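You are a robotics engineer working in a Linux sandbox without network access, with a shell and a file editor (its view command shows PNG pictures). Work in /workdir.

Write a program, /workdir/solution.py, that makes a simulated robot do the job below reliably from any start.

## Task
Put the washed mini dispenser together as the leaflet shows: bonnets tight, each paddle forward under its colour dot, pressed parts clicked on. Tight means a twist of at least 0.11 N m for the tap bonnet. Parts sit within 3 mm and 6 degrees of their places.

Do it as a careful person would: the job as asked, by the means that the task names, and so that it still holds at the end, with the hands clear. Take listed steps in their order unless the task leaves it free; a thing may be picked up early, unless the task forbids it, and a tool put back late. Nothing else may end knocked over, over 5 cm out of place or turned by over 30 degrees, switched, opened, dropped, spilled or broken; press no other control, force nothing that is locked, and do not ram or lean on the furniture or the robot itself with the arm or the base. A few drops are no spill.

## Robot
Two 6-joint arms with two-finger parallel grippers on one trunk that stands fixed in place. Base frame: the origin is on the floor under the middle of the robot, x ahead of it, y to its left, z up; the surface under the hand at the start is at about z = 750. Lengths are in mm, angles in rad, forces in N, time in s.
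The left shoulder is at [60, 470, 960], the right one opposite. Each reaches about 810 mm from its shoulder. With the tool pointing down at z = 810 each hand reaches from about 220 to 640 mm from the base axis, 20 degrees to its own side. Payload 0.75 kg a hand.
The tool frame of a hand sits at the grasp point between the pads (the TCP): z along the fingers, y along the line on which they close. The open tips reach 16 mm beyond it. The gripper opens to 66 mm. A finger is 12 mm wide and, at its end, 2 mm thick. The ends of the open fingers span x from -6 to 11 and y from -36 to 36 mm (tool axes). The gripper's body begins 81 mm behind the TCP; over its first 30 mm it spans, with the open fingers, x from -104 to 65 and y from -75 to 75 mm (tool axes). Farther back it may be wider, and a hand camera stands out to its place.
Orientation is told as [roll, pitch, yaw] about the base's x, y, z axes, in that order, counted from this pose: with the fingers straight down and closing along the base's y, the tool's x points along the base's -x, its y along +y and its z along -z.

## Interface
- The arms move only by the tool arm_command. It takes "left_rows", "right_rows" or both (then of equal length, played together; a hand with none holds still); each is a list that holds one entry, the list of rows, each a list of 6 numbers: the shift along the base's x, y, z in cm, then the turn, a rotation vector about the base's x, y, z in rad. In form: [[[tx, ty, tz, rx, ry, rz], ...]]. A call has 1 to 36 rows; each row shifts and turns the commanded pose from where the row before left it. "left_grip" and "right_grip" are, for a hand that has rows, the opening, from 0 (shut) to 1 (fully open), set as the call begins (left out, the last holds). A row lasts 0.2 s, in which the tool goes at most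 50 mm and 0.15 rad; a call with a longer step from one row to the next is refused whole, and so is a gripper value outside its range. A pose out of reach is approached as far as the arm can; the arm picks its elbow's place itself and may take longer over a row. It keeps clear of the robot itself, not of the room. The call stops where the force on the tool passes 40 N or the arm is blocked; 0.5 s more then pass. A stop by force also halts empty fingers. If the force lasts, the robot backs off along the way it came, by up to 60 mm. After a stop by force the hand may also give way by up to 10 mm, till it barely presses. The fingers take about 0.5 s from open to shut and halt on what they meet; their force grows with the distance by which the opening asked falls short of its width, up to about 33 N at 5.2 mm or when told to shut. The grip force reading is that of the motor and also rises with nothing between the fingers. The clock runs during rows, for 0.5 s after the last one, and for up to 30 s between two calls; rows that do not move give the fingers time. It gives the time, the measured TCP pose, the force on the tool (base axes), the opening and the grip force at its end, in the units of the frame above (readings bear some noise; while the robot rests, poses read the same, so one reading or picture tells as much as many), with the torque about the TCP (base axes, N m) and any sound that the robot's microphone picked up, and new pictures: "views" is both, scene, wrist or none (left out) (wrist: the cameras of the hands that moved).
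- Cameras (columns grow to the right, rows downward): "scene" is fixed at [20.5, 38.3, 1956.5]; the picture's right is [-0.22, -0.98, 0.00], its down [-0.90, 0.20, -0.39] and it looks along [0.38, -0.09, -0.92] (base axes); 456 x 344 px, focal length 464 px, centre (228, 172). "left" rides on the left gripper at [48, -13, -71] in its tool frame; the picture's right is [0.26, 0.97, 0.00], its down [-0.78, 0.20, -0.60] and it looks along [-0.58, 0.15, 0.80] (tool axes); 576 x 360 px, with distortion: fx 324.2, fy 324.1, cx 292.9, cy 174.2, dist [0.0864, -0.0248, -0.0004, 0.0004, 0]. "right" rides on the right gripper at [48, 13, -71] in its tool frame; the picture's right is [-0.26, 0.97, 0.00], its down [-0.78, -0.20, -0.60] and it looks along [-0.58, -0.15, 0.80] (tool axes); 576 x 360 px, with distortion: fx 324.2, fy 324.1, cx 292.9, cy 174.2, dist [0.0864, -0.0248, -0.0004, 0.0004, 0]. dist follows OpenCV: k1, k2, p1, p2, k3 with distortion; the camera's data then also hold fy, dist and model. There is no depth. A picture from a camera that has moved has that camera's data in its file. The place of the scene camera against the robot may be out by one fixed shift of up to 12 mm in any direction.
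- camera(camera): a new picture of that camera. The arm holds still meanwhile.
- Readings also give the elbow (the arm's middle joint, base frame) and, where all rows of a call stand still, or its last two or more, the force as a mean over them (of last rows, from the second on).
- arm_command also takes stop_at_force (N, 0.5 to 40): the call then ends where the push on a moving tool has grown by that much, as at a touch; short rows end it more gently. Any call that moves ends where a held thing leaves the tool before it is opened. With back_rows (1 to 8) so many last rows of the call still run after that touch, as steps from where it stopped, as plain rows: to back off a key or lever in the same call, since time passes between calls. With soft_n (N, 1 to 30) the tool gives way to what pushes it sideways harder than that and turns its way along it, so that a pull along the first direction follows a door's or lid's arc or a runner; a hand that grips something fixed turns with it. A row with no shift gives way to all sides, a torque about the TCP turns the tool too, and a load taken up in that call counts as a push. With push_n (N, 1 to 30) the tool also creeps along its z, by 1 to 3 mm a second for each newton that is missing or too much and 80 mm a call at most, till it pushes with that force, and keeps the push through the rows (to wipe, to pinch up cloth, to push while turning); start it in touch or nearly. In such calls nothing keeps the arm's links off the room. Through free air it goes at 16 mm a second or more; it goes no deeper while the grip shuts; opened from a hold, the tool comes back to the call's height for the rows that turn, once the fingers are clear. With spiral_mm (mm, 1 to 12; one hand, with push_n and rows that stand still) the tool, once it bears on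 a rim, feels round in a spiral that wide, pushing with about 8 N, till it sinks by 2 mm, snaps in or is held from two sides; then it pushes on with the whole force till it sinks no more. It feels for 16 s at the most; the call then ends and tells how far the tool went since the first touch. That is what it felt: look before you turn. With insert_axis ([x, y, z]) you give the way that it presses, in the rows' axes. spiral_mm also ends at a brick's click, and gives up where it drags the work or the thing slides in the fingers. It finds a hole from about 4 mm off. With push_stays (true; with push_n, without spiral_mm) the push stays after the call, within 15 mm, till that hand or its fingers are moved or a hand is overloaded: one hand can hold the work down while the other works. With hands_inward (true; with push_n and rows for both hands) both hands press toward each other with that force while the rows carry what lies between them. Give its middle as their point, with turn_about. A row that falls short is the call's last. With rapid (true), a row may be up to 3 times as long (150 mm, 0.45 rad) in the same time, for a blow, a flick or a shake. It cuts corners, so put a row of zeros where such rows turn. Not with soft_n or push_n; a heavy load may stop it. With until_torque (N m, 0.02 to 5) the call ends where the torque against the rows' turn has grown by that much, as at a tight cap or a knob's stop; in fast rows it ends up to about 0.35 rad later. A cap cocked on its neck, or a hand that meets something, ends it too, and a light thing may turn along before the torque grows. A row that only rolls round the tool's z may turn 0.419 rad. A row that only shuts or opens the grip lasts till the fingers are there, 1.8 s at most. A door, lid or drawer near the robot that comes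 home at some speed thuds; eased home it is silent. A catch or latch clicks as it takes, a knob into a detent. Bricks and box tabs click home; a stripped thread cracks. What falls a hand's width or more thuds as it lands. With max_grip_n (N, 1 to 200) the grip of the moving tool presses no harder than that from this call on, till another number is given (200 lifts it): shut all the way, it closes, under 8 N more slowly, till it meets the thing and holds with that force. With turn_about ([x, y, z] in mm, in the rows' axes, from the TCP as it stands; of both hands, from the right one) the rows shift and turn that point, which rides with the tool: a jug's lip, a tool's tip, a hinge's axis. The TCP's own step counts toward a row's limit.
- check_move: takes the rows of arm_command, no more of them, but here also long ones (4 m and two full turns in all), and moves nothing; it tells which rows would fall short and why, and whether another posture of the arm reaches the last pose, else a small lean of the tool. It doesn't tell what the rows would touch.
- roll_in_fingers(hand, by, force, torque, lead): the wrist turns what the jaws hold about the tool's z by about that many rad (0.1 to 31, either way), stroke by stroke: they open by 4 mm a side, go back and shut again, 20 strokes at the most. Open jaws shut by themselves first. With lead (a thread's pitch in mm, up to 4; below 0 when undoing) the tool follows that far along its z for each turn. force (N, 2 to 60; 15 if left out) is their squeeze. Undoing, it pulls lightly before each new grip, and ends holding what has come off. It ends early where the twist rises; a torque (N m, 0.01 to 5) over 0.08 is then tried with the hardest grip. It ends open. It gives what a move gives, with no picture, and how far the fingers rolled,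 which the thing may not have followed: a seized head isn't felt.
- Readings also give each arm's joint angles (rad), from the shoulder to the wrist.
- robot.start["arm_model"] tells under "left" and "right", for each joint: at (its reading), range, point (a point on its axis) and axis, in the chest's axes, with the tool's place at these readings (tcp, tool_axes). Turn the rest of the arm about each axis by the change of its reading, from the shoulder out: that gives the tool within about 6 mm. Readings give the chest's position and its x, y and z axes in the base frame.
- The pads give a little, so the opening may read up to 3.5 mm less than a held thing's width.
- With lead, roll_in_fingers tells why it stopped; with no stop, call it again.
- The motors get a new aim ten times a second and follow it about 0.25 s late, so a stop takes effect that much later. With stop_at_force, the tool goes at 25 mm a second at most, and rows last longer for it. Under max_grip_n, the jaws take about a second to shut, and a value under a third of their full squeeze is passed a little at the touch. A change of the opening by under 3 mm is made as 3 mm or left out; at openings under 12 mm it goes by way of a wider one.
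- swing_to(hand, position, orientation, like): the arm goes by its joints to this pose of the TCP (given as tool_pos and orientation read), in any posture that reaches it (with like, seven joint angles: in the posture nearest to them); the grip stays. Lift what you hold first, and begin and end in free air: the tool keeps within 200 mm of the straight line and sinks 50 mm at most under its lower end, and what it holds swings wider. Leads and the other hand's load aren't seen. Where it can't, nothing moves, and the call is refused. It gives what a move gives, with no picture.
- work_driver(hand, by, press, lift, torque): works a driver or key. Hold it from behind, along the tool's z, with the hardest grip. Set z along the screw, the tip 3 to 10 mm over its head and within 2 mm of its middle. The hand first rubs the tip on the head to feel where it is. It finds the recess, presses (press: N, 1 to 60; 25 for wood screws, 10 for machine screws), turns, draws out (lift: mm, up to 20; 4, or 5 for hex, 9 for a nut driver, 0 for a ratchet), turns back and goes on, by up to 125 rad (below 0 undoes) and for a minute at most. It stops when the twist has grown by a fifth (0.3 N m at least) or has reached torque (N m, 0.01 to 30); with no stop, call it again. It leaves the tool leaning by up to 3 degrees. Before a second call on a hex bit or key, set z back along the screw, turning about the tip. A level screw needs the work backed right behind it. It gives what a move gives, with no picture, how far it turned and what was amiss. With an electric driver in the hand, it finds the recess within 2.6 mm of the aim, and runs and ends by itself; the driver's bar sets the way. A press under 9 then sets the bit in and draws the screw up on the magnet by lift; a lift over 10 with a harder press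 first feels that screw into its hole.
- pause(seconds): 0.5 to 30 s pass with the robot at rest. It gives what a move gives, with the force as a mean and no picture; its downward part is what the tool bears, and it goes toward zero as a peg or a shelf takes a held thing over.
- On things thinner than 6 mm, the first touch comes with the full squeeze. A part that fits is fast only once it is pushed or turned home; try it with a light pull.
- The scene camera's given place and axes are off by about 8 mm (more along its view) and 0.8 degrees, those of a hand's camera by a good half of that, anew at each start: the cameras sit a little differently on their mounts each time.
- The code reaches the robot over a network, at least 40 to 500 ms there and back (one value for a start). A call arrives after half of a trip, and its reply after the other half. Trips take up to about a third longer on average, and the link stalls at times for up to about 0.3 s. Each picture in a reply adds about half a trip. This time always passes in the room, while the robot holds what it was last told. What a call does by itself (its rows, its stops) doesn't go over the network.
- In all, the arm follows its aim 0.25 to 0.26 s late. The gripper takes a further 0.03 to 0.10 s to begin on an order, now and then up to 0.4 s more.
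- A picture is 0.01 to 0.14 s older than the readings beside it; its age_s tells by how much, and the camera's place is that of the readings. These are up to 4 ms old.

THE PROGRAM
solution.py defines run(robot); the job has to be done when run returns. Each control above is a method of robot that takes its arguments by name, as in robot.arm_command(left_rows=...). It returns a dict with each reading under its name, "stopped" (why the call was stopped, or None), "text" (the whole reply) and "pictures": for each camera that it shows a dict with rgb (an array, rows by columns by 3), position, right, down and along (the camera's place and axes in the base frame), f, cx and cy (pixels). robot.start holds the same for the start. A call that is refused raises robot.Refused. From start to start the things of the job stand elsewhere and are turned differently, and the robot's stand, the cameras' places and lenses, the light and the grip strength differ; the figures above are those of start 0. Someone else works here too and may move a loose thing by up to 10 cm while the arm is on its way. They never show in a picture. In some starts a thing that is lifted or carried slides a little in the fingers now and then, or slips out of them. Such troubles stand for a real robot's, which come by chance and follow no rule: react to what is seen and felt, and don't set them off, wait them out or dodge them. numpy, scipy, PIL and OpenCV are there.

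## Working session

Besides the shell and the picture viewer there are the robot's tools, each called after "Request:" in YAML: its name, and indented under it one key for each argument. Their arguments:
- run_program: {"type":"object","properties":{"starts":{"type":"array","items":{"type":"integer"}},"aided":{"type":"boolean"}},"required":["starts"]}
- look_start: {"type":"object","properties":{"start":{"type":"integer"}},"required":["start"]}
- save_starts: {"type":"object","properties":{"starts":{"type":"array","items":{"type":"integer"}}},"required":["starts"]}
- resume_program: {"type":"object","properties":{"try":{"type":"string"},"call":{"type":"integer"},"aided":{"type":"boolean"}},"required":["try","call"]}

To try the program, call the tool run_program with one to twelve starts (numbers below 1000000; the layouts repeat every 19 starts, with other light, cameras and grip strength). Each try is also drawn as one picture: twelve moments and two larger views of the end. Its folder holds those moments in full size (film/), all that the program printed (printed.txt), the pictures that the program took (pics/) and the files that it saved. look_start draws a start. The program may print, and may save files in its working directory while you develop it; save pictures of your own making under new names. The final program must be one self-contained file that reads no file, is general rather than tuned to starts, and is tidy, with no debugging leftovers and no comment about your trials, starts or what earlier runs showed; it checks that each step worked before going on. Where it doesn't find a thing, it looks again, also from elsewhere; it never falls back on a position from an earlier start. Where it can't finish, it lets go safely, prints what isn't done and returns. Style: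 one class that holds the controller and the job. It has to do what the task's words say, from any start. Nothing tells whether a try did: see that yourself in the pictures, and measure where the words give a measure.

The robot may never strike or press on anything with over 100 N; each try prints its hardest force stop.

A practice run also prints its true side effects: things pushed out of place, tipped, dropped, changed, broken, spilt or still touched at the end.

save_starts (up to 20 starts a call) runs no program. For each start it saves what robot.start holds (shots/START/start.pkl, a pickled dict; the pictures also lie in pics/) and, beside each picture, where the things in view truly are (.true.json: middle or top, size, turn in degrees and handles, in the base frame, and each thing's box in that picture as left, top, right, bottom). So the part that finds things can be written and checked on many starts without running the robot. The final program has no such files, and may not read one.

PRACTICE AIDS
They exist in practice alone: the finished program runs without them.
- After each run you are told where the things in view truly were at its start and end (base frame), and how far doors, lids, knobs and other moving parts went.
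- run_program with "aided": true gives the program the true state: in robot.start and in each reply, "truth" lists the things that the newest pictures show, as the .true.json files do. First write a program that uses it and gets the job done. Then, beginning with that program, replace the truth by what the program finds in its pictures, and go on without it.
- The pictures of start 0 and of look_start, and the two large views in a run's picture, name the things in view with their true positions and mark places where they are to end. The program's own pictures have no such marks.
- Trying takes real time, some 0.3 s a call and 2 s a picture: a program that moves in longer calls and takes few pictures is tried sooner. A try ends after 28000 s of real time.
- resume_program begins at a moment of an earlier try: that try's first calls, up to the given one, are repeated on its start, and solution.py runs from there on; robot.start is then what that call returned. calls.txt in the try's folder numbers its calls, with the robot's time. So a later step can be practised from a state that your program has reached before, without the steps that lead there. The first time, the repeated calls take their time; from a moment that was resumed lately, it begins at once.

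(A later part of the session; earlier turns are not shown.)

```bash
cd /workdir && cmp solution.py final_r038.py && echo same; wc -l solution.py src/*.py; diff -rq src src_r038; ls
```

```text
same
  1705 solution.py
   174 src/a_geo.py
   182 src/b_mod.py
   169 src/c_vis.py
   190 src/d_est.py
   256 src/e_mov.py
   202 src/f_fnd.py
   244 src/g_hnd.py
   308 src/h_job.py
  3430 total
dev
final_r038.py
pics
runs
shots
solution.py
src
src_ctx10
src_ctx11_before
src_ctx3
src_ctx4
src_ctx6
src_ctx7
src_ctx8
src_ctx9
src_r033
src_r036
src_r037
src_r038
start0
tmp
```

```bash
cd /workdir && cat src/a_geo.py src/b_mod.py
```

```text
"""Puts the washed mini dispenser together as its leaflet shows.

Lengths are in mm, angles in rad, forces in N. A pose is a 4 x 4 matrix; a step between two poses is a shift
and a rotation vector. The hand cameras match the outlines of simple models of all things. One Kalman filter
holds where the things are, how they sit in the fingers, and how far the arms and cameras are from their readings.
"""
from itertools import product
from types import SimpleNamespace as Record

import cv2
import numpy as np
from numpy.linalg import inv, norm
from scipy.sparse.csgraph import dijkstra
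from scipy.spatial import cKDTree
from scipy.spatial.transform import Rotation

DEG = np.pi / 180
UP = np.array([0.0, 0.0, 1.0])
TABLE = 750.0
TRAY_FLOOR = 754.0


# ---------------------------------------------------------------- poses and kinematics

SHOULDER = {"left": np.array([60.0, 470.0, 960.0]), "right": np.array([60.0, -470.0, 960.0])}
UPPER_ARM, ELBOW_SET, FOREARM, HAND = np.hypot(60, 300), np.arctan2(60, 300), 300.0, 200.0
JOINT_LOW = np.array([-2.9, -1.7, 0.42, -2.9, 0.3, -2.95])
JOINT_HIGH = np.array([2.9, 1.17, 2.9, 2.9, 2.15, 2.95])
WORK_LOW, WORK_HIGH = np.array([[-2.8, -1.6, 0.53, -0.95, 0.42, -2.6], [2.8, 1.15, 2.8, 0.95, 2.13, 2.6]])  # for fine work
BENT = 0.65  # an elbow that is bent less than this is too near to its stretched posture for free moves
SLIP = np.array([2.5, 3.5, 5, 3, 3.5, 3.5]) * 1e-3  # how unevenly each joint follows its command
AIM_DOUBT = np.array([2, 2, 2, 0.006, 0.006, 0.004])
FINE = [1, 0, 4]  # the three joints that shift the tool by a few centimetres most evenly
STIFFNESS = np.array([145, 235, 300, 80, 150, 60]) * 1e3  # N mm for each rad


def frame(position=(0, 0, 0), turn=(0, 0, 0)):
    pose = np.eye(4)
    pose[:3, :3], pose[:3, 3] = cv2.Rodrigues(np.array(turn, float))[0], position
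    return pose


def spun(angle):
    return frame(turn=(0, 0, angle))


def raised(pose, height):
    return frame((0, 0, height)) @ pose


def nudged(pose, step):
    """The pose shifted, and turned about its own origin."""
    result = frame(pose[:3, 3] + step[:3], step[3:])
    result[:3, :3] = result[:3, :3] @ pose[:3, :3]
    return result


def step_to(start, end):
    return np.r_[end[:3, 3] - start[:3, 3], Rotation.from_matrix(end[:3, :3] @ start[:3, :3].T).as_rotvec()]


def carried(pose, points):
    return np.asarray(points, float) @ pose[..., :3, :3].swapaxes(-1, -2) + (
        pose[:3, 3] if pose.ndim == 2 else pose[:, None, :3, 3])


def unit(vectors):
    return vectors / (norm(vectors, axis=-1, keepdims=True) + 1e-12)


def heading(vector):
    return np.arctan2(vector[1], vector[0])


def slopes(function, at, step=1e-5):
    """Jacobian by differences."""
    value = function(at)
    return np.stack([(function(at + change) - value) / step for change in np.eye(len(at)) * step], -1)


def forward(joints):
    """Tool poses and elbows, from the shoulder, for one row of joint angles or many."""
    q = np.atleast_2d(joints)
    elbow = Rotation.from_euler("ZY", np.c_[q[:, 0], q[:, 1] + ELBOW_SET]).apply(UPPER_ARM * UP)
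    forearm = Rotation.from_euler("ZY", np.c_[q[:, 0], q[:, 1] + q[:, 2]])
    tool = np.tile(np.eye(4), (len(q), 1, 1))
    tool[:, :3, :3] = (forearm * Rotation.from_euler("ZYZ", q[:, 3:])).as_matrix()
    tool[:, :3, 3] = elbow + forearm.apply(FOREARM * UP) + HAND * tool[:, :3, 2]
    return (tool, elbow) if np.ndim(joints) == 2 else (tool[0], elbow[0])


def inverse(tools):
    """Joint angles, elbow up, for one tool pose or many; a stretched arm where they are out of reach."""
    tool = np.reshape(tools, (-1, 4, 4))
    x, y, z = (tool[:, :3, 3] - HAND * tool[:, :3, 2]).T
    bend = np.arccos(np.clip((x * x + y * y + z * z - UPPER_ARM ** 2 - FOREARM ** 2) / (2 * UPPER_ARM * FOREARM), -1, 1))
    lean = np.arctan2(np.hypot(x, y), z) - np.arctan2(FOREARM * np.sin(bend), UPPER_ARM + FOREARM * np.cos(bend))
    forearm = Rotation.from_euler("ZY", np.c_[np.arctan2(y, x), lean + bend]).as_matrix()
    w = forearm.swapaxes(1, 2) @ tool[:, :3, :3]
    q = np.c_[np.arctan2(y, x), lean - ELBOW_SET, bend + ELBOW_SET, np.arctan2(w[:, 1, 2], w[:, 0, 2]),
              np.arccos(np.clip(w[:, 2, 2], -1, 1)), np.arctan2(w[:, 2, 1], -w[:, 2, 0])]
    return q if np.ndim(tools) == 3 else q[0]


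def command(joints, trend=0.0):
    """The command that brings the joints to these angles against their weight and, turning that way, their friction."""
    fore = FOREARM * np.sin(joints[1] + joints[2])
    reach = UPPER_ARM * np.sin(joints[1] + ELBOW_SET) + fore
    sag = [0, 0.057 * reach - 3, 0.02 * fore, 0, 10 * np.sin(joints[1] + joints[2] + joints[4]), 0]
    return joints + (trend * np.array([2.6, 4.4 + 0.033 * reach, 7.8, 2.2, 3.5, 2.2]) - sag) / 1000


def tool_axes(azimuth, lean):
    """Fingers down, but leaning so that they point a little toward the azimuth; the camera trails behind."""
    return spun(azimuth) @ frame(turn=(0, np.pi - lean, 0))


# ---------------------------------------------------------------- models

def ring(radius, z, long=0.0, wide=0.0, sides=32):
    """A level circle, or a rectangle with round corners whose straight parts span +-long and +-wide."""
    angle = (np.arange(sides) + 0.5) * 2 * np.pi / sides
    c, s = np.cos(angle), np.sin(angle)
    radius = max(radius, 0.02) * (1 + (np.pi / sides) ** 2 / 3)
    return np.c_[radius * c + long * np.sign(c), radius * s + wide * np.sign(s), np.full(sides, float(z))]


def loft(rings, pose=np.eye(4), marks=None, contour=True):
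    """The skin over a run of rings: from the bottom outward, up the outside, and in again at the top.

    marks numbers the rings that show as edges (by default, those where the skin bends sharply); contour tells
    whether the solid's outline shows, too.
    """
    here = carried(pose, rings)
    along = np.roll(here, -1, 1)
    normal = unit(np.cross(along[1:] - here[:-1], here[1:] - along[:-1]))
    faces = np.concatenate([np.stack([here[:-1], along[:-1], along[1:]], 2),
                            np.stack([here[:-1], along[1:], here[1:]], 2)]).reshape(-1, 3, 3)
    rounds = np.stack([here[1:-1], along[1:-1], normal[1:], normal[:-1]], 2)
    seams = np.stack([here[:-1], here[1:], np.roll(normal, 1, 1), normal], 2)
    edges = np.concatenate([rounds, seams]).reshape(-1, 4, 3)
    sharp = (edges[:, 2] * edges[:, 3]).sum(1) < 0.8
    if marks is not None:
        sharp = np.isin(np.arange(len(edges)) // here.shape[1] + 1, marks)
    keep = (sharp | contour) & (norm(edges[:, 1] - edges[:, 0], axis=1) > 0.05)
    area = norm(np.cross(faces[:, 1] - faces[:, 0], faces[:, 2] - faces[:, 0]), axis=1)
    return Record(faces=faces[area > 0.1], edges=edges[keep], sharp=sharp[keep])


def lathe(profile, at=(0, 0, 0), turn=(0, 0, 0), sides=32, **shown):
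    """A solid of revolution, or a rounded box, from the arguments of its rings."""
    return loft([ring(*row, sides=sides) for row in profile], frame(at, turn), **shown)


def block(low, high, **shown):
    (x, y, z), middle = np.subtract(high, low) / 2, np.add(high, low) / 2
    return lathe([(0, -z), (0, -z, x, y), (0, z, x, y), (0, z)], middle, sides=4, **shown)


def surface(faces, spacing):
    """Points all over these triangles, about this far apart."""
    area = norm(np.cross(faces[:, 1] - faces[:, 0], faces[:, 2] - faces[:, 0]), axis=1) / 2
    random, count = np.random.default_rng(0), int(8 * area.sum() / spacing ** 2)
    points = np.einsum("ni,nij->nj", random.dirichlet([1, 1, 1], count),
                       faces[random.choice(len(faces), count, p=area / area.sum())])
    points = np.vstack([faces.reshape(-1, 3), points])
    return points[np.unique(np.round(points / spacing), axis=0, return_index=True)[1]]


def model(*solids, spacing=3.0):
    shape = Record(**{key: np.concatenate([vars(solid)[key] for solid in solids]) for key in vars(solids[0])})
    shape.points = surface(shape.faces, spacing)
    shape.low, shape.high = shape.points.min(0), shape.points.max(0)
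    return shape


def finger(width, side, grown=0.0):
    """One finger in the tool's frame, with the jaws this far apart."""
    tip = np.array([[-1, 0, 15.7], [8.8, 0, 15.7], [8.8, 2.1, 15.7], [-1, 2.1, 15.7]])
    root = np.array([[-29, 7.6, -62], [20, 7.6, -62], [24.5, 35.5, -62], [-29, 35.5, -62]])
    back = root - [0, 0, 19]
    rings = np.array([np.tile(back.mean(0), (4, 1)), back, root, tip, np.tile(tip.mean(0), (4, 1))])
    rings = (rings + grown * np.array([[-1, -1, 1], [1, -1, 1], [1, 1, 1], [-1, 1, 1]]) + [0, width / 2, 0]) * [1, side, 1]
    return loft(rings[:, ::side])


def finger_edges(width):
    """The edges of the fingers that stand out against the room, as a model."""
    lines = np.array([[[-1.5, 0.14, 14.3], [-17, 4.36, -28.6]], [[0.5, 0, 15.7], [7.3, 0, 15.7]],
                      [[9.1, 2.7, 14.3], [14.9, 15.1, -14.6]]]) + [0, width / 2, 0]
    lines = np.concatenate([lines, lines * [1, -1, 1]])
    edges = np.concatenate([lines, np.tile([0.0, 0.0, -1.0], (6, 2, 1))], 1)
    return Record(faces=np.zeros((0, 3, 3)), edges=edges, sharp=np.ones(6, bool))


FACING = (0, -np.pi / 2, 0)  # turns a solid's axis toward the front of the dispenser
TANK = np.array([39.5, 0.0, 229.0])
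PEG = np.array([39.5, 0.0, 164.5])
BOSS = np.array([99.0, -75.7, 238.8])
TAPS = {"red": np.array([-90.8, 48.15, 167.9]), "blue": np.array([-90.8, -48.15, 167.9])}
DOTS = {colour: np.array([-45.0, tap[1], 206.2]) for colour, tap in TAPS.items()}
SLAT = 10.93  # from one slat of the grille to the next
UNSEEN = {"marks": (), "contour": False}


def line(start, end, normal):
    """A lone edge that shows from one side."""
    return Record(faces=np.zeros((0, 3, 3)), edges=np.array([[start, end, normal, normal]], float), sharp=np.ones(1, bool))


def dispenser_model():
    """Its origin is on the table under its middle; x runs from its front to its back."""
    solids = [
        lathe([(0, 0), (24, 0, 60, 76), (24, 223, 60, 76), (17, 229, 61, 76), (61.8, 229), (61.8, 160), (54, 152),
               (6.2, 152), (6.2, PEG[2]), (0, PEG[2])], TANK * [1, 1, 0], sides=64, marks=(4,), contour=False),
        lathe([(0, -9), (4.4, -9), (4.4, 0), (0, 0)], BOSS, **UNSEEN),
        block((-125.5, -83, 0), (-44, 83, 7), **UNSEEN), block((-60, -86, 0), (-44, 86, 30), **UNSEEN),
        line((-44.6, -69, 183.3), (-44.6, 69, 183.3), (-1, 0, 0))]
    for tap, dot in zip(TAPS.values(), DOTS.values()):
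        side = np.sign(tap[1])
        solids += [
            lathe([(0, -52), (4.5, -52), (6, -39), (13.1, -35), (13.1, 0), (9.6, 0), (9.6, -18), (0, -18)], tap,
                  marks=(5,), contour=False),
            lathe([(13.12, -32), (13.12, -19.2), (13.12, -1)], tap, marks=(1,)),
            line((-44.6, side * 70.45, 120), (-44.6, side * 70.45, 182), (-1, 0, 0)),
            lathe([(0, 0), (15, 0), (15, 3), (9, 3), (9, 36), (0, 36)], (-44, tap[1], 142), FACING, **UNSEEN),
            lathe([(0, -0.3), (6.95, -0.3), (6.95, 0), (0, 0)], dot, FACING, marks=(2,), contour=False),
            block((-123, side * 79.7 - 3, 0), (-60, side * 79.7 + 3, 16), **UNSEEN)]
    return model(*solids, spacing=4.0)


def surroundings_model():
    """Room to keep out of, behind the trays: the leaflet and the wall, from where the dispenser first stands."""
    leaning = [[(115, y, 0), (300, y, 0), (300, y, 280), (285, y, 280)] for y in (-120, -620)]
    return model(loft(np.array(leaning), **UNSEEN), block((235, -120, 0), (245, 620, 450), **UNSEEN), spacing=12.0)


def paddle_model():
    """The hub stands on the origin and the blade slopes down along -x."""
    half = np.array([(-8.3, 7.0), (-24.7, 13.8), (-41.7, 13.7), (-46, 10.6), (-47.9, 6.3)])
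    rim = np.r_[half, half[::-1] * [1, -1]]
    top = np.c_[rim, 20.05 + 0.347 * rim[:, 0]]
    low = top - 3 * UP
    blade = np.array([np.tile(low.mean(0), (10, 1)), low, top, np.tile(top.mean(0), (10, 1))])
    return model(lathe([(0, 0.2), (8.9, 0.2), (8.9, 17.35), (6.5, 19.9), (0, 19.9)], marks=(3,)),
                 loft(blade, marks=(2,), contour=False), spacing=2.0)


def kind(shape, tint, probes, hold, width, turns=0, floor=0.0, squash=1.0, grain=1e-4):
    """A kind of part.

    tint is its colour, as the logs of red and blue over green; probes are points where that and its grain show.
    hold is the point that the fingertips pinch, and width how thick the part is there. turns tells how many times
    it looks the same in a full turn (0 for round ones), floor how high it lies over a tray, and squash how a grip
    flattens it.
    """
    edges = shape.edges * ([[1, squash, 1]] * 2 + [[squash, 1, squash]] * 2)
    pinched = Record(**{**vars(shape), "faces": shape.faces * [1, squash, 1], "edges": edges})
    return Record(shape=shape, pinched=pinched, tint=np.array(tint), probes=np.array(probes, float),
                  hold=np.array(hold, float), width=width, turns=turns, floor=floor, grain=grain)


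def upright(*heights):
    return [(0, 0, z) for z in heights]


KINDS = {
    "baffle": kind(
        model(lathe([(0, 17.4), (47.6, 17.4), (47.6, 19.8), (9, 19.8), (9, 34), (8, 35), (0, 35)], sides=48, marks=(3, 5)),
              lathe([(0, 0), (43, 0), (43, 17.4), (0, 17.4)], **UNSEEN)),
        (-0.5, 0.42), ring(36, 20, sides=8), (0, 0, 28.5), 18.0, floor=-1.0),
    "collar": kind(
        model(lathe([(0, 0.5), (32.5, 0.5), (58, 30), (58, 39.6), (77.8, 39.6), (77.8, 41.9), (74.6, 47.1), (59.8, 47.9),
                     (56.2, 44.3), (55.3, 31), (30.9, 4.2), (9.8, 4.2), (9.8, 21.2), (0, 21.2)],
                    sides=48, marks=(7, 9, 10, 12))),
        (0, 0), np.r_[ring(67, 47, sides=8), upright(21)], (0, 0, 15), 19.6),
    "spike": kind(
        model(lathe([(0, 0.5), (13.5, 0.5), (13.5, 15.9), (12.2, 16.9), (8.55, 16.9), (8.55, 27), (7.45, 33), (4.8, 37.5),
                     (2.5, 39), (0, 39)], marks=(2, 3, 4)), spacing=2.0),
        (0.04, -0.15), upright(8, 15, 22, 30), (0, 0, 24), 17.1),
    "filter": kind(
        model(lathe([(0, 0.2), (10, 0.2), (10, 18.5), (8.5, 19.6), (6.55, 19.9), (0, 19.9)], marks=(4,)), spacing=2.0),
        (-0.52, -0.46), ring(8, 3, sides=6), (0, 0, 14), 20.0),
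    "pan": kind(
        model(lathe([(0, 1), (6, 1, 21.4, 67.6), (7.5, 3, 21.4, 67.6), (7.5, 23.6, 21.4, 67.6), (4.75, 23.6, 21.4, 67.6),
                     (4.75, 4, 21.4, 67.6), (0, 4)], sides=16, marks=(4,)),
              *[line((-23, side * 65.5, 18.5), (23, side * 65.5, 18.5), (0, -side, 0.1)) for side in (1, -1)]),
        (0, 0), ring(0, 15, 14, 58, sides=4).tolist() + upright(15), (27.5, 0, 15), 2.8, turns=2),
    "grille": kind(
        model(block((-20.2, -3.94, 0.75), (20.2, 3.94, 13.2), marks=(2,)),
              *[block((x - 1.85, -69.9, 0.45), (x + 1.85, 69.9, 3.55), marks=()) for x in (-22.35, 22.35)],
              *[block((-21.5, y - 3.11, 0.75), (21.5, y + 3.11, 3.42), marks=())
                for y in np.outer([-1, 1], 12.26 + SLAT * np.arange(6)).flat]),
        (-0.03, 0.05), ring(0, 3, 22, 50, sides=4).tolist() + upright(10), (-14, 0, 10), 7.4, turns=2, floor=8.0),
    "plunger": kind(
        model(lathe([(0, 1), (8.1, 1), (8.9, 2), (8.9, 13.5), (8.1, 14.3), (3, 14.3), (3, 51.3), (2.3, 52), (0, 52)],
                    marks=(5,)), spacing=2.0),
        (0.11, -0.42), upright(2, 4, 6), (0, 0, 42), 6.0, squash=0.7),
    "spring": kind(
        model(lathe([(0, 1.3), (6.05, 1.3), (6.05, 16.7), (4.7, 16.7), (4.7, 2), (0, 2)], marks=()), spacing=2.0),
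        (-0.07, -0.02), np.r_[ring(4, 4, sides=4), ring(4, 13, sides=4)], (0, 0, 13), 13.0, grain=0.09),
    "bonnet": kind(
        model(lathe([(0, 0.4), (16.5, 0.4), (16.5, 24.7), (15.3, 26), (3.8, 26), (3.8, 10), (0, 10)],
                    marks=(2, 4)), spacing=2.0),
        (0, 0), np.r_[ring(10, 26, sides=4), upright(5)], (0, 0, 17), 33.0),
    **{colour + " paddle": kind(
        paddle_model(), tint, [(0, 0, 15), (-20, 0, 13), (-40, 7, 7), (-40, -7, 7)], (0, 0, 13.5), 17.8, turns=1)
       for colour, tint in (("red", (0.8, 0.09)), ("blue", (-0.36, 0.52)))},
}

PINCH = np.array([3.5, 0.0, 13.0])  # where the fingertips meet a part, in the tool's frame
HUB = np.array([3.0, 0.0, 13.0])  # the same for a part that they turn
HEEL, TOE = np.array([7.0, 0.0, 15.7]), np.array([-1.0, 0.0, 15.7])  # where shut, leaning fingers press down and ahead
THREAD, PITCH = 6.0, 2.0  # how far a bonnet goes down its thread, and how far in a turn
STROKE_STEP = 8 * DEG
TIGHT = 0.14  # N m; the twist of a tight bonnet, with a margin
ASKEW = 4.5 * DEG  # how far a fitted part may be turned from its seat
PUSHES = (6, 13, 18, 22, 26, 30)
SQUEEZE = {"spring": 8, "bonnet": 26}
LEANS = np.array([0, 8, 15, 21, 25, 28, 31, 34, 38, 45]) * DEG

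# The share of their outline that has to show of parts that show much of it in a false pose, too
LEAST = {"grille": 0.7, "red paddle": 0.75, "blue paddle": 0.75}
# How much less a match may move the parts whose outlines can't tell every way to move
LEEWAY = {"spring": 0.25, "pan": np.array([0.8, 0.6, 0.5, 0.7, 0.25, 0.5])}
# How a later touch may shift a fitted part
PLAY = {"pan": 5 * np.eye(6)[0], "red paddle": 0.3 * np.eye(6)[5], "blue paddle": 0.3 * np.eye(6)[5]}

# Views of the dispenser (spot, distance, slope, swing), and spots round it where its parts lie
VIEWS = {"right": [((-30, 0, 200), 250, 55, 15), ((-70, 0, 170), 220, 30, -45), ((-70, 0, 170), 220, 45, 15),
                   ((-70, 0, 150), 230, 60, -30)],
         "left": [((-30, 0, 200), 280, 40, 0), ((-70, 0, 170), 240, 30, 35), ((-70, 0, 170), 250, 50, -10)]}
OVERVIEWS = [((-80, 0, 90), 270, 35, -20), ((-10, 0, 200), 260, 55, 10)]
SPOTS = {"right": [(20, -290, 10), (-110, -260, 10), (-110, -380, 10), (-170, -260, 10), (-110, -220, 10), (50, -380, 10),
                   (50, -220, 10), (-30, -260, 10), (10, -380, 10), (-170, -60, 0), (-170, 50, 0), (-60, -480, 0)],
         "left": [(-100, 270, 10), (-60, 390, 10), (50, 420, 10), (50, 270, 10), (-130, 400, 10), (-30, 260, 10),
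                  (-140, 340, 10), (50, 220, 10), (120, 330, 10), (-30, 500, 0), (-30, 180, 0), (-180, 200, 0)]}
TRAYS = model(block((-200, 143, 0), (110, 450, 12)), block((-205, -440, 0), (105, -128, 12)), spacing=6.0).points
TANK_REACH = 640.0  # how far from its shoulder the hand can work down in the tank


def opening(part):
    """How wide the fingers go down round a part."""
    return max(part.kind.width + 15, 24)


def hand_points(width):
    """Points on the fingers and on the rest of the hand, in the tool's frame."""
    fingers = FINGER_POINTS + [0, width / 2, 0]
    return np.vstack([fingers, fingers * [1, -1, 1], PALM_POINTS])


FINGER_POINTS = np.vstack([surface(finger(0, 1).faces, 7.0), [p for p in surface(finger(0, 1).faces, 3.0) if p[2] > -8]])
PALM_POINTS = model(block((-20, -75, -108), (28, 75, -81)), block((-104, -25, -140), (-20, 25, -84)),
                    block((-35, -28, -215), (25, 28, -108)), spacing=10.0).points
CAMERA_POINTS = model(block((-8, -8, -17), (8, 8, 0)), spacing=6.0).points
```

```bash
cd /workdir && cat src/c_vis.py src/d_est.py
```

```text
# ---------------------------------------------------------------- pictures

CONTRAST = np.array([[0.33, 0.33, 0.33], [1.0, -1.0, 0.0], [-0.4, -0.4, 0.8]], np.float32)


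def prepare(picture):
    """A picture with what the matching needs: smooth colours, their tint and grain, and how they change at two scales."""
    rgb = picture["rgb"].astype(np.float32)
    view = Record(rgb=rgb, smooth=cv2.GaussianBlur(rgb, (0, 0), 0.6), dist=np.array(picture["dist"], float),
                  focal=np.array([picture["f"], picture["fy"]]), centre=np.array([picture["cx"], picture["cy"]]),
                  free=np.zeros(rgb.shape[:2], np.uint8), changes={})
    view.free[3:-3, 3:-3] = 1
    logs = np.log(view.smooth + 10)
    view.tint = logs[..., [0, 2]] - logs[..., [1]]
    view.grain = cv2.GaussianBlur(np.abs(logs - cv2.GaussianBlur(logs, (0, 0), 2.0)).mean(2), (0, 0), 1.5)
    for blur in (1.2, 2.5):
        colours = cv2.GaussianBlur(np.log(rgb + 15), (0, 0), blur) @ CONTRAST.T
        dy, dx = np.gradient(colours * 2.5 * blur, axis=(0, 1))
        view.changes[blur] = np.dstack([(dx * dx - dy * dy).sum(2), 2 * (dx * dy).sum(2)])
    return view


def project(view, points):
    """Pixels of points given in the camera's frame."""
    flat = points[..., :2] / np.maximum(points[..., 2:], 1.0)
    r2 = np.minimum((flat ** 2).sum(-1, keepdims=True), 2.0)
    return flat * (1 + view.dist[0] * r2 + view.dist[1] * r2 * r2) * view.focal + view.centre


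def sight(view, pixel):
    """The direction, in the camera's frame, that a pixel sees."""
    flat = (np.asarray(pixel, float) - view.centre) / view.focal
    for _ in range(5):
        flat = flat + (pixel - project(view, np.r_[flat, 1.0])) / view.focal
    return unit(np.r_[flat, 1.0])


def lookup(image, pixels):
    column = np.clip(pixels[..., 0] + 0.5, 0, image.shape[1] - 1).astype(int)
    return image[np.clip(pixels[..., 1] + 0.5, 0, image.shape[0] - 1).astype(int), column]


def hidden(points, faces, slack=1.2):
    """Which points lie behind one of the triangles; all in the camera's frame."""
    if not len(points):
        return np.zeros(0, bool)
    faces = faces[(np.linalg.det(faces) < -1e-3) & (faces[:, :, 2].max(1) > 1)]
    flat, corners = points[:, :2] / points[:, 2:], faces[:, :, :2] / np.maximum(faces[:, :, 2:], 1e-3)
    faces = faces[((corners.max(1) > flat.min(0)) & (corners.min(1) < flat.max(0))).all(1)]
    shares = inv(faces.swapaxes(1, 2)).astype(np.float32) @ points.T.astype(np.float32)
    return ((shares.min(1) > -1e-5) & (shares.sum(1) > 1 + slack / norm(points, axis=1))).any(0)


def outline(view, shape, pose, blockers=(), count=300, spacing=3.0, masked=True):
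    """Points on the edges of a model that should show, and their directions; pose and result in the camera's frame."""
    start, end, before, after = shape.edges.swapaxes(0, 1)
    toward = inv(pose)[:3, 3] - start
    first, second = (toward * before).sum(1) > 0, (toward * after).sum(1) > 0
    convex = (np.cross(before, after) * (end - start)).sum(1) > 0
    shown = np.where(first == second, first & shape.sharp, convex)
    start, end = carried(pose, start[shown]), carried(pose, end[shown])
    ahead = (start[:, 2] > 20) & (end[:, 2] > 20)
    start, end = start[ahead], end[ahead]
    length = np.r_[0, np.cumsum(np.minimum(norm(project(view, end) - project(view, start), axis=1), 300))]
    spacing = max(spacing, length[-1] / count / 2)
    where = np.interp(np.arange(spacing / 2, length[-1], spacing), length, np.arange(len(length)))
    index = where.astype(int)
    points = start[index] + (where - index)[:, None] * (end - start)[index]
    keep = lookup(view.free, project(view, points)) >= masked
    keep[keep] = ~hidden(points[keep], np.concatenate([carried(pose, shape.faces), *blockers]))
    return points[keep], unit(end - start)[index][keep]


def across(view, points, directions):
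    """Pixels of edge points, and the directions across the edge there."""
    pixels = project(view, points)
    along = unit(project(view, points + 0.1 * directions) - pixels)
    return pixels, along[:, ::-1] * [-1, 1]


def edginess(view, pixels, normals, blur):
    """From 0 to 1, how clearly the picture has an edge of that direction at those pixels."""
    doubled = np.c_[normals[:, 0] ** 2 - normals[:, 1] ** 2, 2 * normals[:, 0] * normals[:, 1]].astype(np.float32)
    change = lookup(view.changes[blur], pixels)
    size = np.sqrt(np.hypot(change[..., 0], change[..., 1])) + 1e-6
    agreement = np.maximum((change * doubled).sum(-1) / size ** 2, 0)
    return np.where(lookup(view.free, pixels) > 0, agreement ** 2 * size / (size + 0.12), 0.12)


def edges_across(view, pixels, normals, reach):
    """For every half pixel along each normal: where exactly an edge lies there, and its contrast, which is 0 for none."""
    steps = np.arange(-reach - 1, reach + 1.01, 0.5)
    sideways = normals[:, None, None, ::-1] * [-1, 1] * np.array([-1.0, 0.0, 1.0])[:, None]
    line = pixels[:, None] + steps[:, None] * normals[:, None]
    grid = (line[:, :, None] + sideways).reshape(len(pixels), -1, 2).astype(np.float32)
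    colours = cv2.remap(view.smooth, grid, None, cv2.INTER_CUBIC).reshape(len(pixels), -1, 3, 3).mean(2)
    contrast = norm((colours[:, 2:] - colours[:, :-2]) @ CONTRAST.T, axis=2) / (colours.mean((1, 2)) + 15)[:, None]
    low, middle, high = contrast[:, :-2], contrast[:, 1:-1], contrast[:, 2:]
    peak = (middle >= low) & (middle >= high) & (lookup(view.free, line[:, 2:-2]) > 0)
    fine = 0.25 * (low - high) / np.minimum(low - 2 * middle + high, -1e-9)
    return steps[2:-2] + np.clip(fine, -0.5, 0.5), middle * peak


def pixel_slopes(view, points, pose):
    """How the pixels of a model's points move with a step of its pose."""
    by_point = np.stack([(project(view, points + 0.01 * axis) - project(view, points)) / 0.01 for axis in np.eye(3)], -1)
    return np.concatenate([by_point, np.cross((points - pose[:3, 3])[:, None], by_point)], -1)


def refine(view, shape, guess, doubt, blockers, step, reach, rivals=0):
    """Draws a model's outline onto the edges within reach of it; see match.

    Rivals start some pixels off, in case it lies on the wrong one of two close edges.
    """
    pose, prior = nudged(guess, step), inv(doubt)
    points, directions = outline(view, shape, pose, blockers)
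    if len(points) < 12:
        return None
    pixels, normals = across(view, points, directions)
    gaps, contrasts = edges_across(view, pixels, normals, reach + 6 * bool(rivals))
    rows = np.einsum("ni,nij->nj", normals, pixel_slopes(view, points, pose))
    scatter = np.linalg.cholesky(inv(prior / 3 + rows.T @ rows / len(rows) / 1.2 ** 2))
    tries = step + np.r_[np.zeros((1, 6)), np.random.default_rng(0).normal(size=(rivals, 6))] @ scatter.T
    targets, each = gaps + (rows @ step)[:, None], np.arange(len(rows))
    for _ in range(4 if rivals else 1):
        off = (targets - (tries @ rows.T)[..., None]) / (0.7 * reach)
        nearest = (np.log(contrasts + 1e-30) - off ** 2).argmax(2)
        target, contrast = targets[each, nearest], contrasts[each, nearest]
        trust = contrast ** 2 / (contrast ** 2 + 0.04 ** 2) * min(1.0, 60 / len(points)) / 0.6 ** 2
        for _ in range(4):
            weighted = rows.T * (trust / (1 + ((target - tries @ rows.T) / (0.3 * reach)) ** 2))[:, None]
            covers = inv(prior + weighted @ rows)
            tries = (covers @ (weighted @ target[..., None]))[..., 0]
    share = np.mean((np.abs(target - tries @ rows.T) < 1.0) & (contrast > 0.02), axis=1)
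    surprise = np.sqrt((tries @ prior * tries).sum(1))
    merit = share - 0.008 * surprise ** 2
    best = merit.argmax()
    return Record(step=tries[best], cover=covers[best], count=len(rows), share=share[best], surprise=surprise[best],
                  merit=merit[best])


def match(view, shape, guess, doubt, blockers=()):
    """Fits a model to the picture, from a guess of its pose in the camera's frame and that guess's covariance.

    Gives the step from the guess, its covariance, and the share of the outline that the picture bears out.
    """
    step, random, root = np.zeros(6), np.random.default_rng(0), np.linalg.cholesky(doubt)
    points, directions = outline(view, shape, guess, blockers, count=150)
    if len(points) < 12:
        return None
    pixels, normals = across(view, points, directions)
    moves = pixel_slopes(view, points, guess) @ root
    spread, tries = np.sqrt(np.median((moves ** 2).sum((1, 2)))), np.zeros((1, 6))
    for width in (w for w in (1.3, 0.5, 0.25, 0.12, 0.06) if w * spread > 0.7):
        tries = np.vstack([tries, tries[random.integers(len(tries), size=1500)] + width * random.normal(size=(1500, 6))])
        places = pixels + (tries @ moves.reshape(-1, 6).T).reshape(len(tries), -1, 2)
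        merit = edginess(view, places, normals, 2.5 if width * spread > 3 else 1.2).mean(1)
        tries = tries[np.argsort(0.004 * (tries ** 2).sum(1) - merit)[:12]]
        step = root @ tries[0]
    fits = [Record(step=step)]
    for reach, rivals in ((4.0, 0), (3.0, 0), (2.0, 0), (1.5, 0), (2.0, 80), (2.0, 0), (1.5, 0)):
        if rivals and not 0.4 < fits[-1].share < 0.9:
            break
        fits.append(refine(view, shape, guess, doubt, blockers, fits[-1].step, reach, rivals))
        if fits[-1] is None:
            return None
    return fits[-1] if fits[-1].merit > fits[4].merit + 0.02 else fits[4]


# ---------------------------------------------------------------- the controller and the job

ARM_DOUBT = np.r_[np.array([1.2, 0.7, 0.5, 2.5, 1.8, 2.2]) * DEG, 7, 7, 3]
WOBBLE = np.r_[[0.5] * 3, [0.12 * DEG] * 3]  # what the arm's error model leaves over; it changes with the posture
MOUNT_DOUBT = np.r_[[4.0] * 3, [0.5 * DEG] * 3]
GRASP_DOUBT = np.r_[1.0, 0.5, 0.7, np.array([1.5, 1, 1.5]) * DEG]


def doubts(xy, z, tilt, yaw):
    return np.array([xy, xy, z, tilt * DEG, tilt * DEG, yaw * DEG])


def best_of(choices):
    return max(choices, key=lambda choice: choice.merit, default=Record(merit=-np.inf))


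class Assembler:
    def __init__(self, robot):
        self.robot, self.reply, self.fast = robot, robot.start, False
        self.state, self.cover, self.things = np.zeros(0), np.zeros((0, 0)), []
        self.left, self.right = self.add_arm("left"), self.add_arm("right")
        self.dispenser = self.add_thing("dispenser", dispenser_model())
        self.surroundings = self.add_thing("surroundings", surroundings_model())
        names = [*KINDS, "plunger", "spring", "bonnet"]
        self.parts = [self.add_thing(name, KINDS[name].shape, KINDS[name]) for name in sorted(names, key=names.index)]
        self.spare = self.add_unknowns(doubts(0.1, 0.1, 0.05, 0.05))
        self.steps = self.seats()

    # ------------------------------------------------------------ the filter

    def add_unknowns(self, doubt):
        index = len(self.state) + np.arange(len(doubt))
        self.state, self.cover = np.pad(self.state, (0, len(doubt))), np.pad(self.cover, (0, len(doubt)))
        self.cover[index, index] = np.square(doubt)
        return index

    def add_arm(self, name):
        arm = Record(number=name, name=name, parent=None, anchor=None, white=np.zeros(2),
                     joints=self.read_joints(name), width=self.reply[name + "_gripper_width"],
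                     index=self.add_unknowns(np.r_[ARM_DOUBT, 3, 3, 3, WOBBLE[3:]]))
        self.state[arm.index[8]] = -4.0  # the arms hang a little lower than they read
        self.restart(arm, 1.0)
        picture = self.reply["pictures"][name]
        axes = Rotation.from_matrix(np.array([picture["right"], picture["down"], picture["along"]]).T).as_rotvec()
        arm.camera = Record(parent=arm, index=self.add_unknowns(MOUNT_DOUBT),
                            anchor=inv(forward(arm.joints)[0]) @ frame(picture["position"] - SHOULDER[name], axes))
        return arm

    def add_thing(self, name, shape, kind=None):
        """A thing that isn't found yet. Its number tells it from others of its kind."""
        thing = Record(number=len(self.things), name=name, shape=shape, kind=kind, parent=None, anchor=None, hint=None,
                       origin=None, grasp=None, index=self.add_unknowns(np.ones(6)))
        self.things.append(thing)
        return thing

    def other(self, arm):
        return self.left if arm is self.right else self.right

    def read_joints(self, name):
        """The six angles that move; those of the left arm are read as in a mirror."""
        return np.delete(self.reply[name + "_joint angles"], 2) * ([-1, 1, 1, -1, 1, -1] if name == "left" else 1)

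    def put(self, thing, pose, doubt, parent=None):
        """Starts a thing's estimate anew, at a pose in its parent's frame."""
        thing.anchor, thing.parent = pose, parent
        self.state[thing.index] = self.cover[thing.index] = self.cover[:, thing.index] = 0
        self.loosen(thing, doubt)

    def loosen(self, thing, doubt):
        """Adds to the doubt of a thing's pose: one figure for each axis, or rows of steps that it may have taken."""
        steps = np.diag(doubt) if np.ndim(doubt) == 1 else doubt
        self.cover[np.ix_(thing.index, thing.index)] += steps.T @ steps

    def note_joints(self, arm, joints):
        """Takes a new reading; the farther the arm went, the less is known of its wobble."""
        went, index = norm(joints - arm.joints), arm.index[9:]
        kept = np.exp(-went / 0.5 - min(went / 0.02, 0.15))
        self.state[index] *= kept
        self.cover[index] *= kept
        self.cover[:, index] *= kept
        self.cover[index, index] += (1 - kept ** 2) * WOBBLE ** 2
        arm.joints = joints

    def where(self, thing, state=None):
        """The true pose of an arm's tool, a camera or a thing."""
        own = (self.state if state is None else state)[thing.index]
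        if thing.anchor is None:
            return nudged(forward(thing.joints + own[:6])[0], own[9:] + np.r_[SHOULDER[thing.name] + own[6:9], 0, 0, 0])
        pose = nudged(thing.anchor, own)
        return pose if thing.parent is None else self.where(thing.parent, state) @ pose

    def seen_from(self, camera, thing):
        """A thing's pose in a camera's frame, and how that changes with the filter's state."""
        index, links = set(), [camera, thing]
        for link in links:
            index.update(link.index)
            links += [link.parent] if link.parent else []
        index = sorted(index)

        def relative(values):
            state = self.state.copy()
            state[index] = values
            return inv(self.where(camera, state)) @ self.where(thing, state)

        pose, jacobian = relative(self.state[index]), np.zeros((6, len(self.state)))
        jacobian[:, index] = slopes(lambda values: step_to(pose, relative(values)), self.state[index])
        return pose, jacobian

    def learn(self, view, thing, fitter):
        """Lets the fitter correct a thing's expected pose in a picture, and spreads that over the filter's state."""
        guess, jacobian = self.seen_from(view.arm.camera, thing)
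        doubt = jacobian @ self.cover @ jacobian.T + np.diag(doubts(0.03, 0.03, 0.02, 0.02) ** 2)
        fit = fitter(guess, doubt)
        if fit:
            gain = self.cover @ jacobian.T @ inv(doubt)
            change = gain @ fit.step
            self.state += change
            self.state += gain @ step_to(inv(self.where(view.arm.camera)) @ self.where(thing), nudged(guess, fit.step))
            self.cover += np.diag((0.03 * change) ** 2) - gain @ (doubt - fit.cover) @ gain.T
            self.cover = (self.cover + self.cover.T) / 2
        return fit

    def observe(self, view, thing, least=0.55):
        """The match of a thing where it is expected, or None; with it, its estimate and the arm's get better."""
        def fitter(guess, doubt):
            fit = match(view, thing.shape, guess, doubt, self.blockers(view, thing))
            if fit and fit.share > least and fit.surprise < 6 and self.grain_fits(view, thing, nudged(guess, fit.step)):
                return fit
        return self.learn(view, thing, fitter)

    @staticmethod
    def grain_fits(view, thing, pose):
        """Tells the coils of a spring from smooth things with a like outline."""
        kind = thing.kind
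        return not kind or lookup(view.grain, project(view, carried(pose, kind.probes))).mean() > 0.6 * kind.grain

    def track(self, view, thing, doubt, least=0.55):
        """Whether a thing shows that may have moved by up to about that much."""
        before, best = (self.state, self.cover), (0.0, self.state, self.cover)
        for rank, share in enumerate((0.06, 0.3, 1.0)):
            self.state, self.cover = (values.copy() for values in before)
            self.loosen(thing, share * doubt)
            fit = self.observe(view, thing, least)
            merit = fit.merit - 0.55 * rank / np.sqrt(fit.count) if fit else 0
            if merit > best[0]:
                best = merit, self.state, self.cover
            if best[0] > 0.88:
                break
        merit, self.state, self.cover = best
        return merit > 0

    def blockers(self, view, but):
        if but.parent is view.arm:
            return []
        into = inv(self.where(view.arm.camera))
        return [carried(into @ self.where(thing), thing.shape.faces) for thing in self.things
                if thing not in (but, self.surroundings) and thing.anchor is not None]

    # ------------------------------------------------------------ looking

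    def take_view(self, arm, **changes):
        view = prepare({**self.reply["pictures"][arm.name], **changes})
        view.arm = arm
        return view

    def snap(self, arm, grip=None):
        self.send(arm, np.zeros((1, 6)), grip, views="wrist")
        view = self.take_view(arm)
        self.mask_fingers(view)
        return view

    def mask_fingers(self, view):
        into = inv(self.where(view.arm.camera)) @ self.where(view.arm)
        for side in (1, -1):
            corners = carried(into, finger(view.arm.width, side, 0.8).faces).reshape(-1, 3)
            cv2.fillConvexPoly(view.free, cv2.convexHull(project(view, corners[corners[:, 2] > 3]).astype(np.int32)), 0)

    def calibrate_camera(self, arm):
        """The fingers tell how the camera sits on the hand.

        The brighter of two pictures has them before a light ground. The first fit is to their bare outline.
        """
        self.park(arm)
        rgb = np.maximum(self.robot.start["pictures"][arm.name]["rgb"], self.snap(arm).rgb.astype(np.uint8))
        fingers = Record(kind=None, parent=arm, anchor=np.eye(4), index=self.spare, shape=finger_edges(arm.width))
        for darkest in (0.6 * cv2.threshold(rgb[..., 1], 0, 255, cv2.THRESH_OTSU)[0], 0):
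            self.loosen(arm.camera, MOUNT_DOUBT / 4)
            self.observe(self.take_view(arm, rgb=np.maximum(rgb, darkest)), fingers)
```

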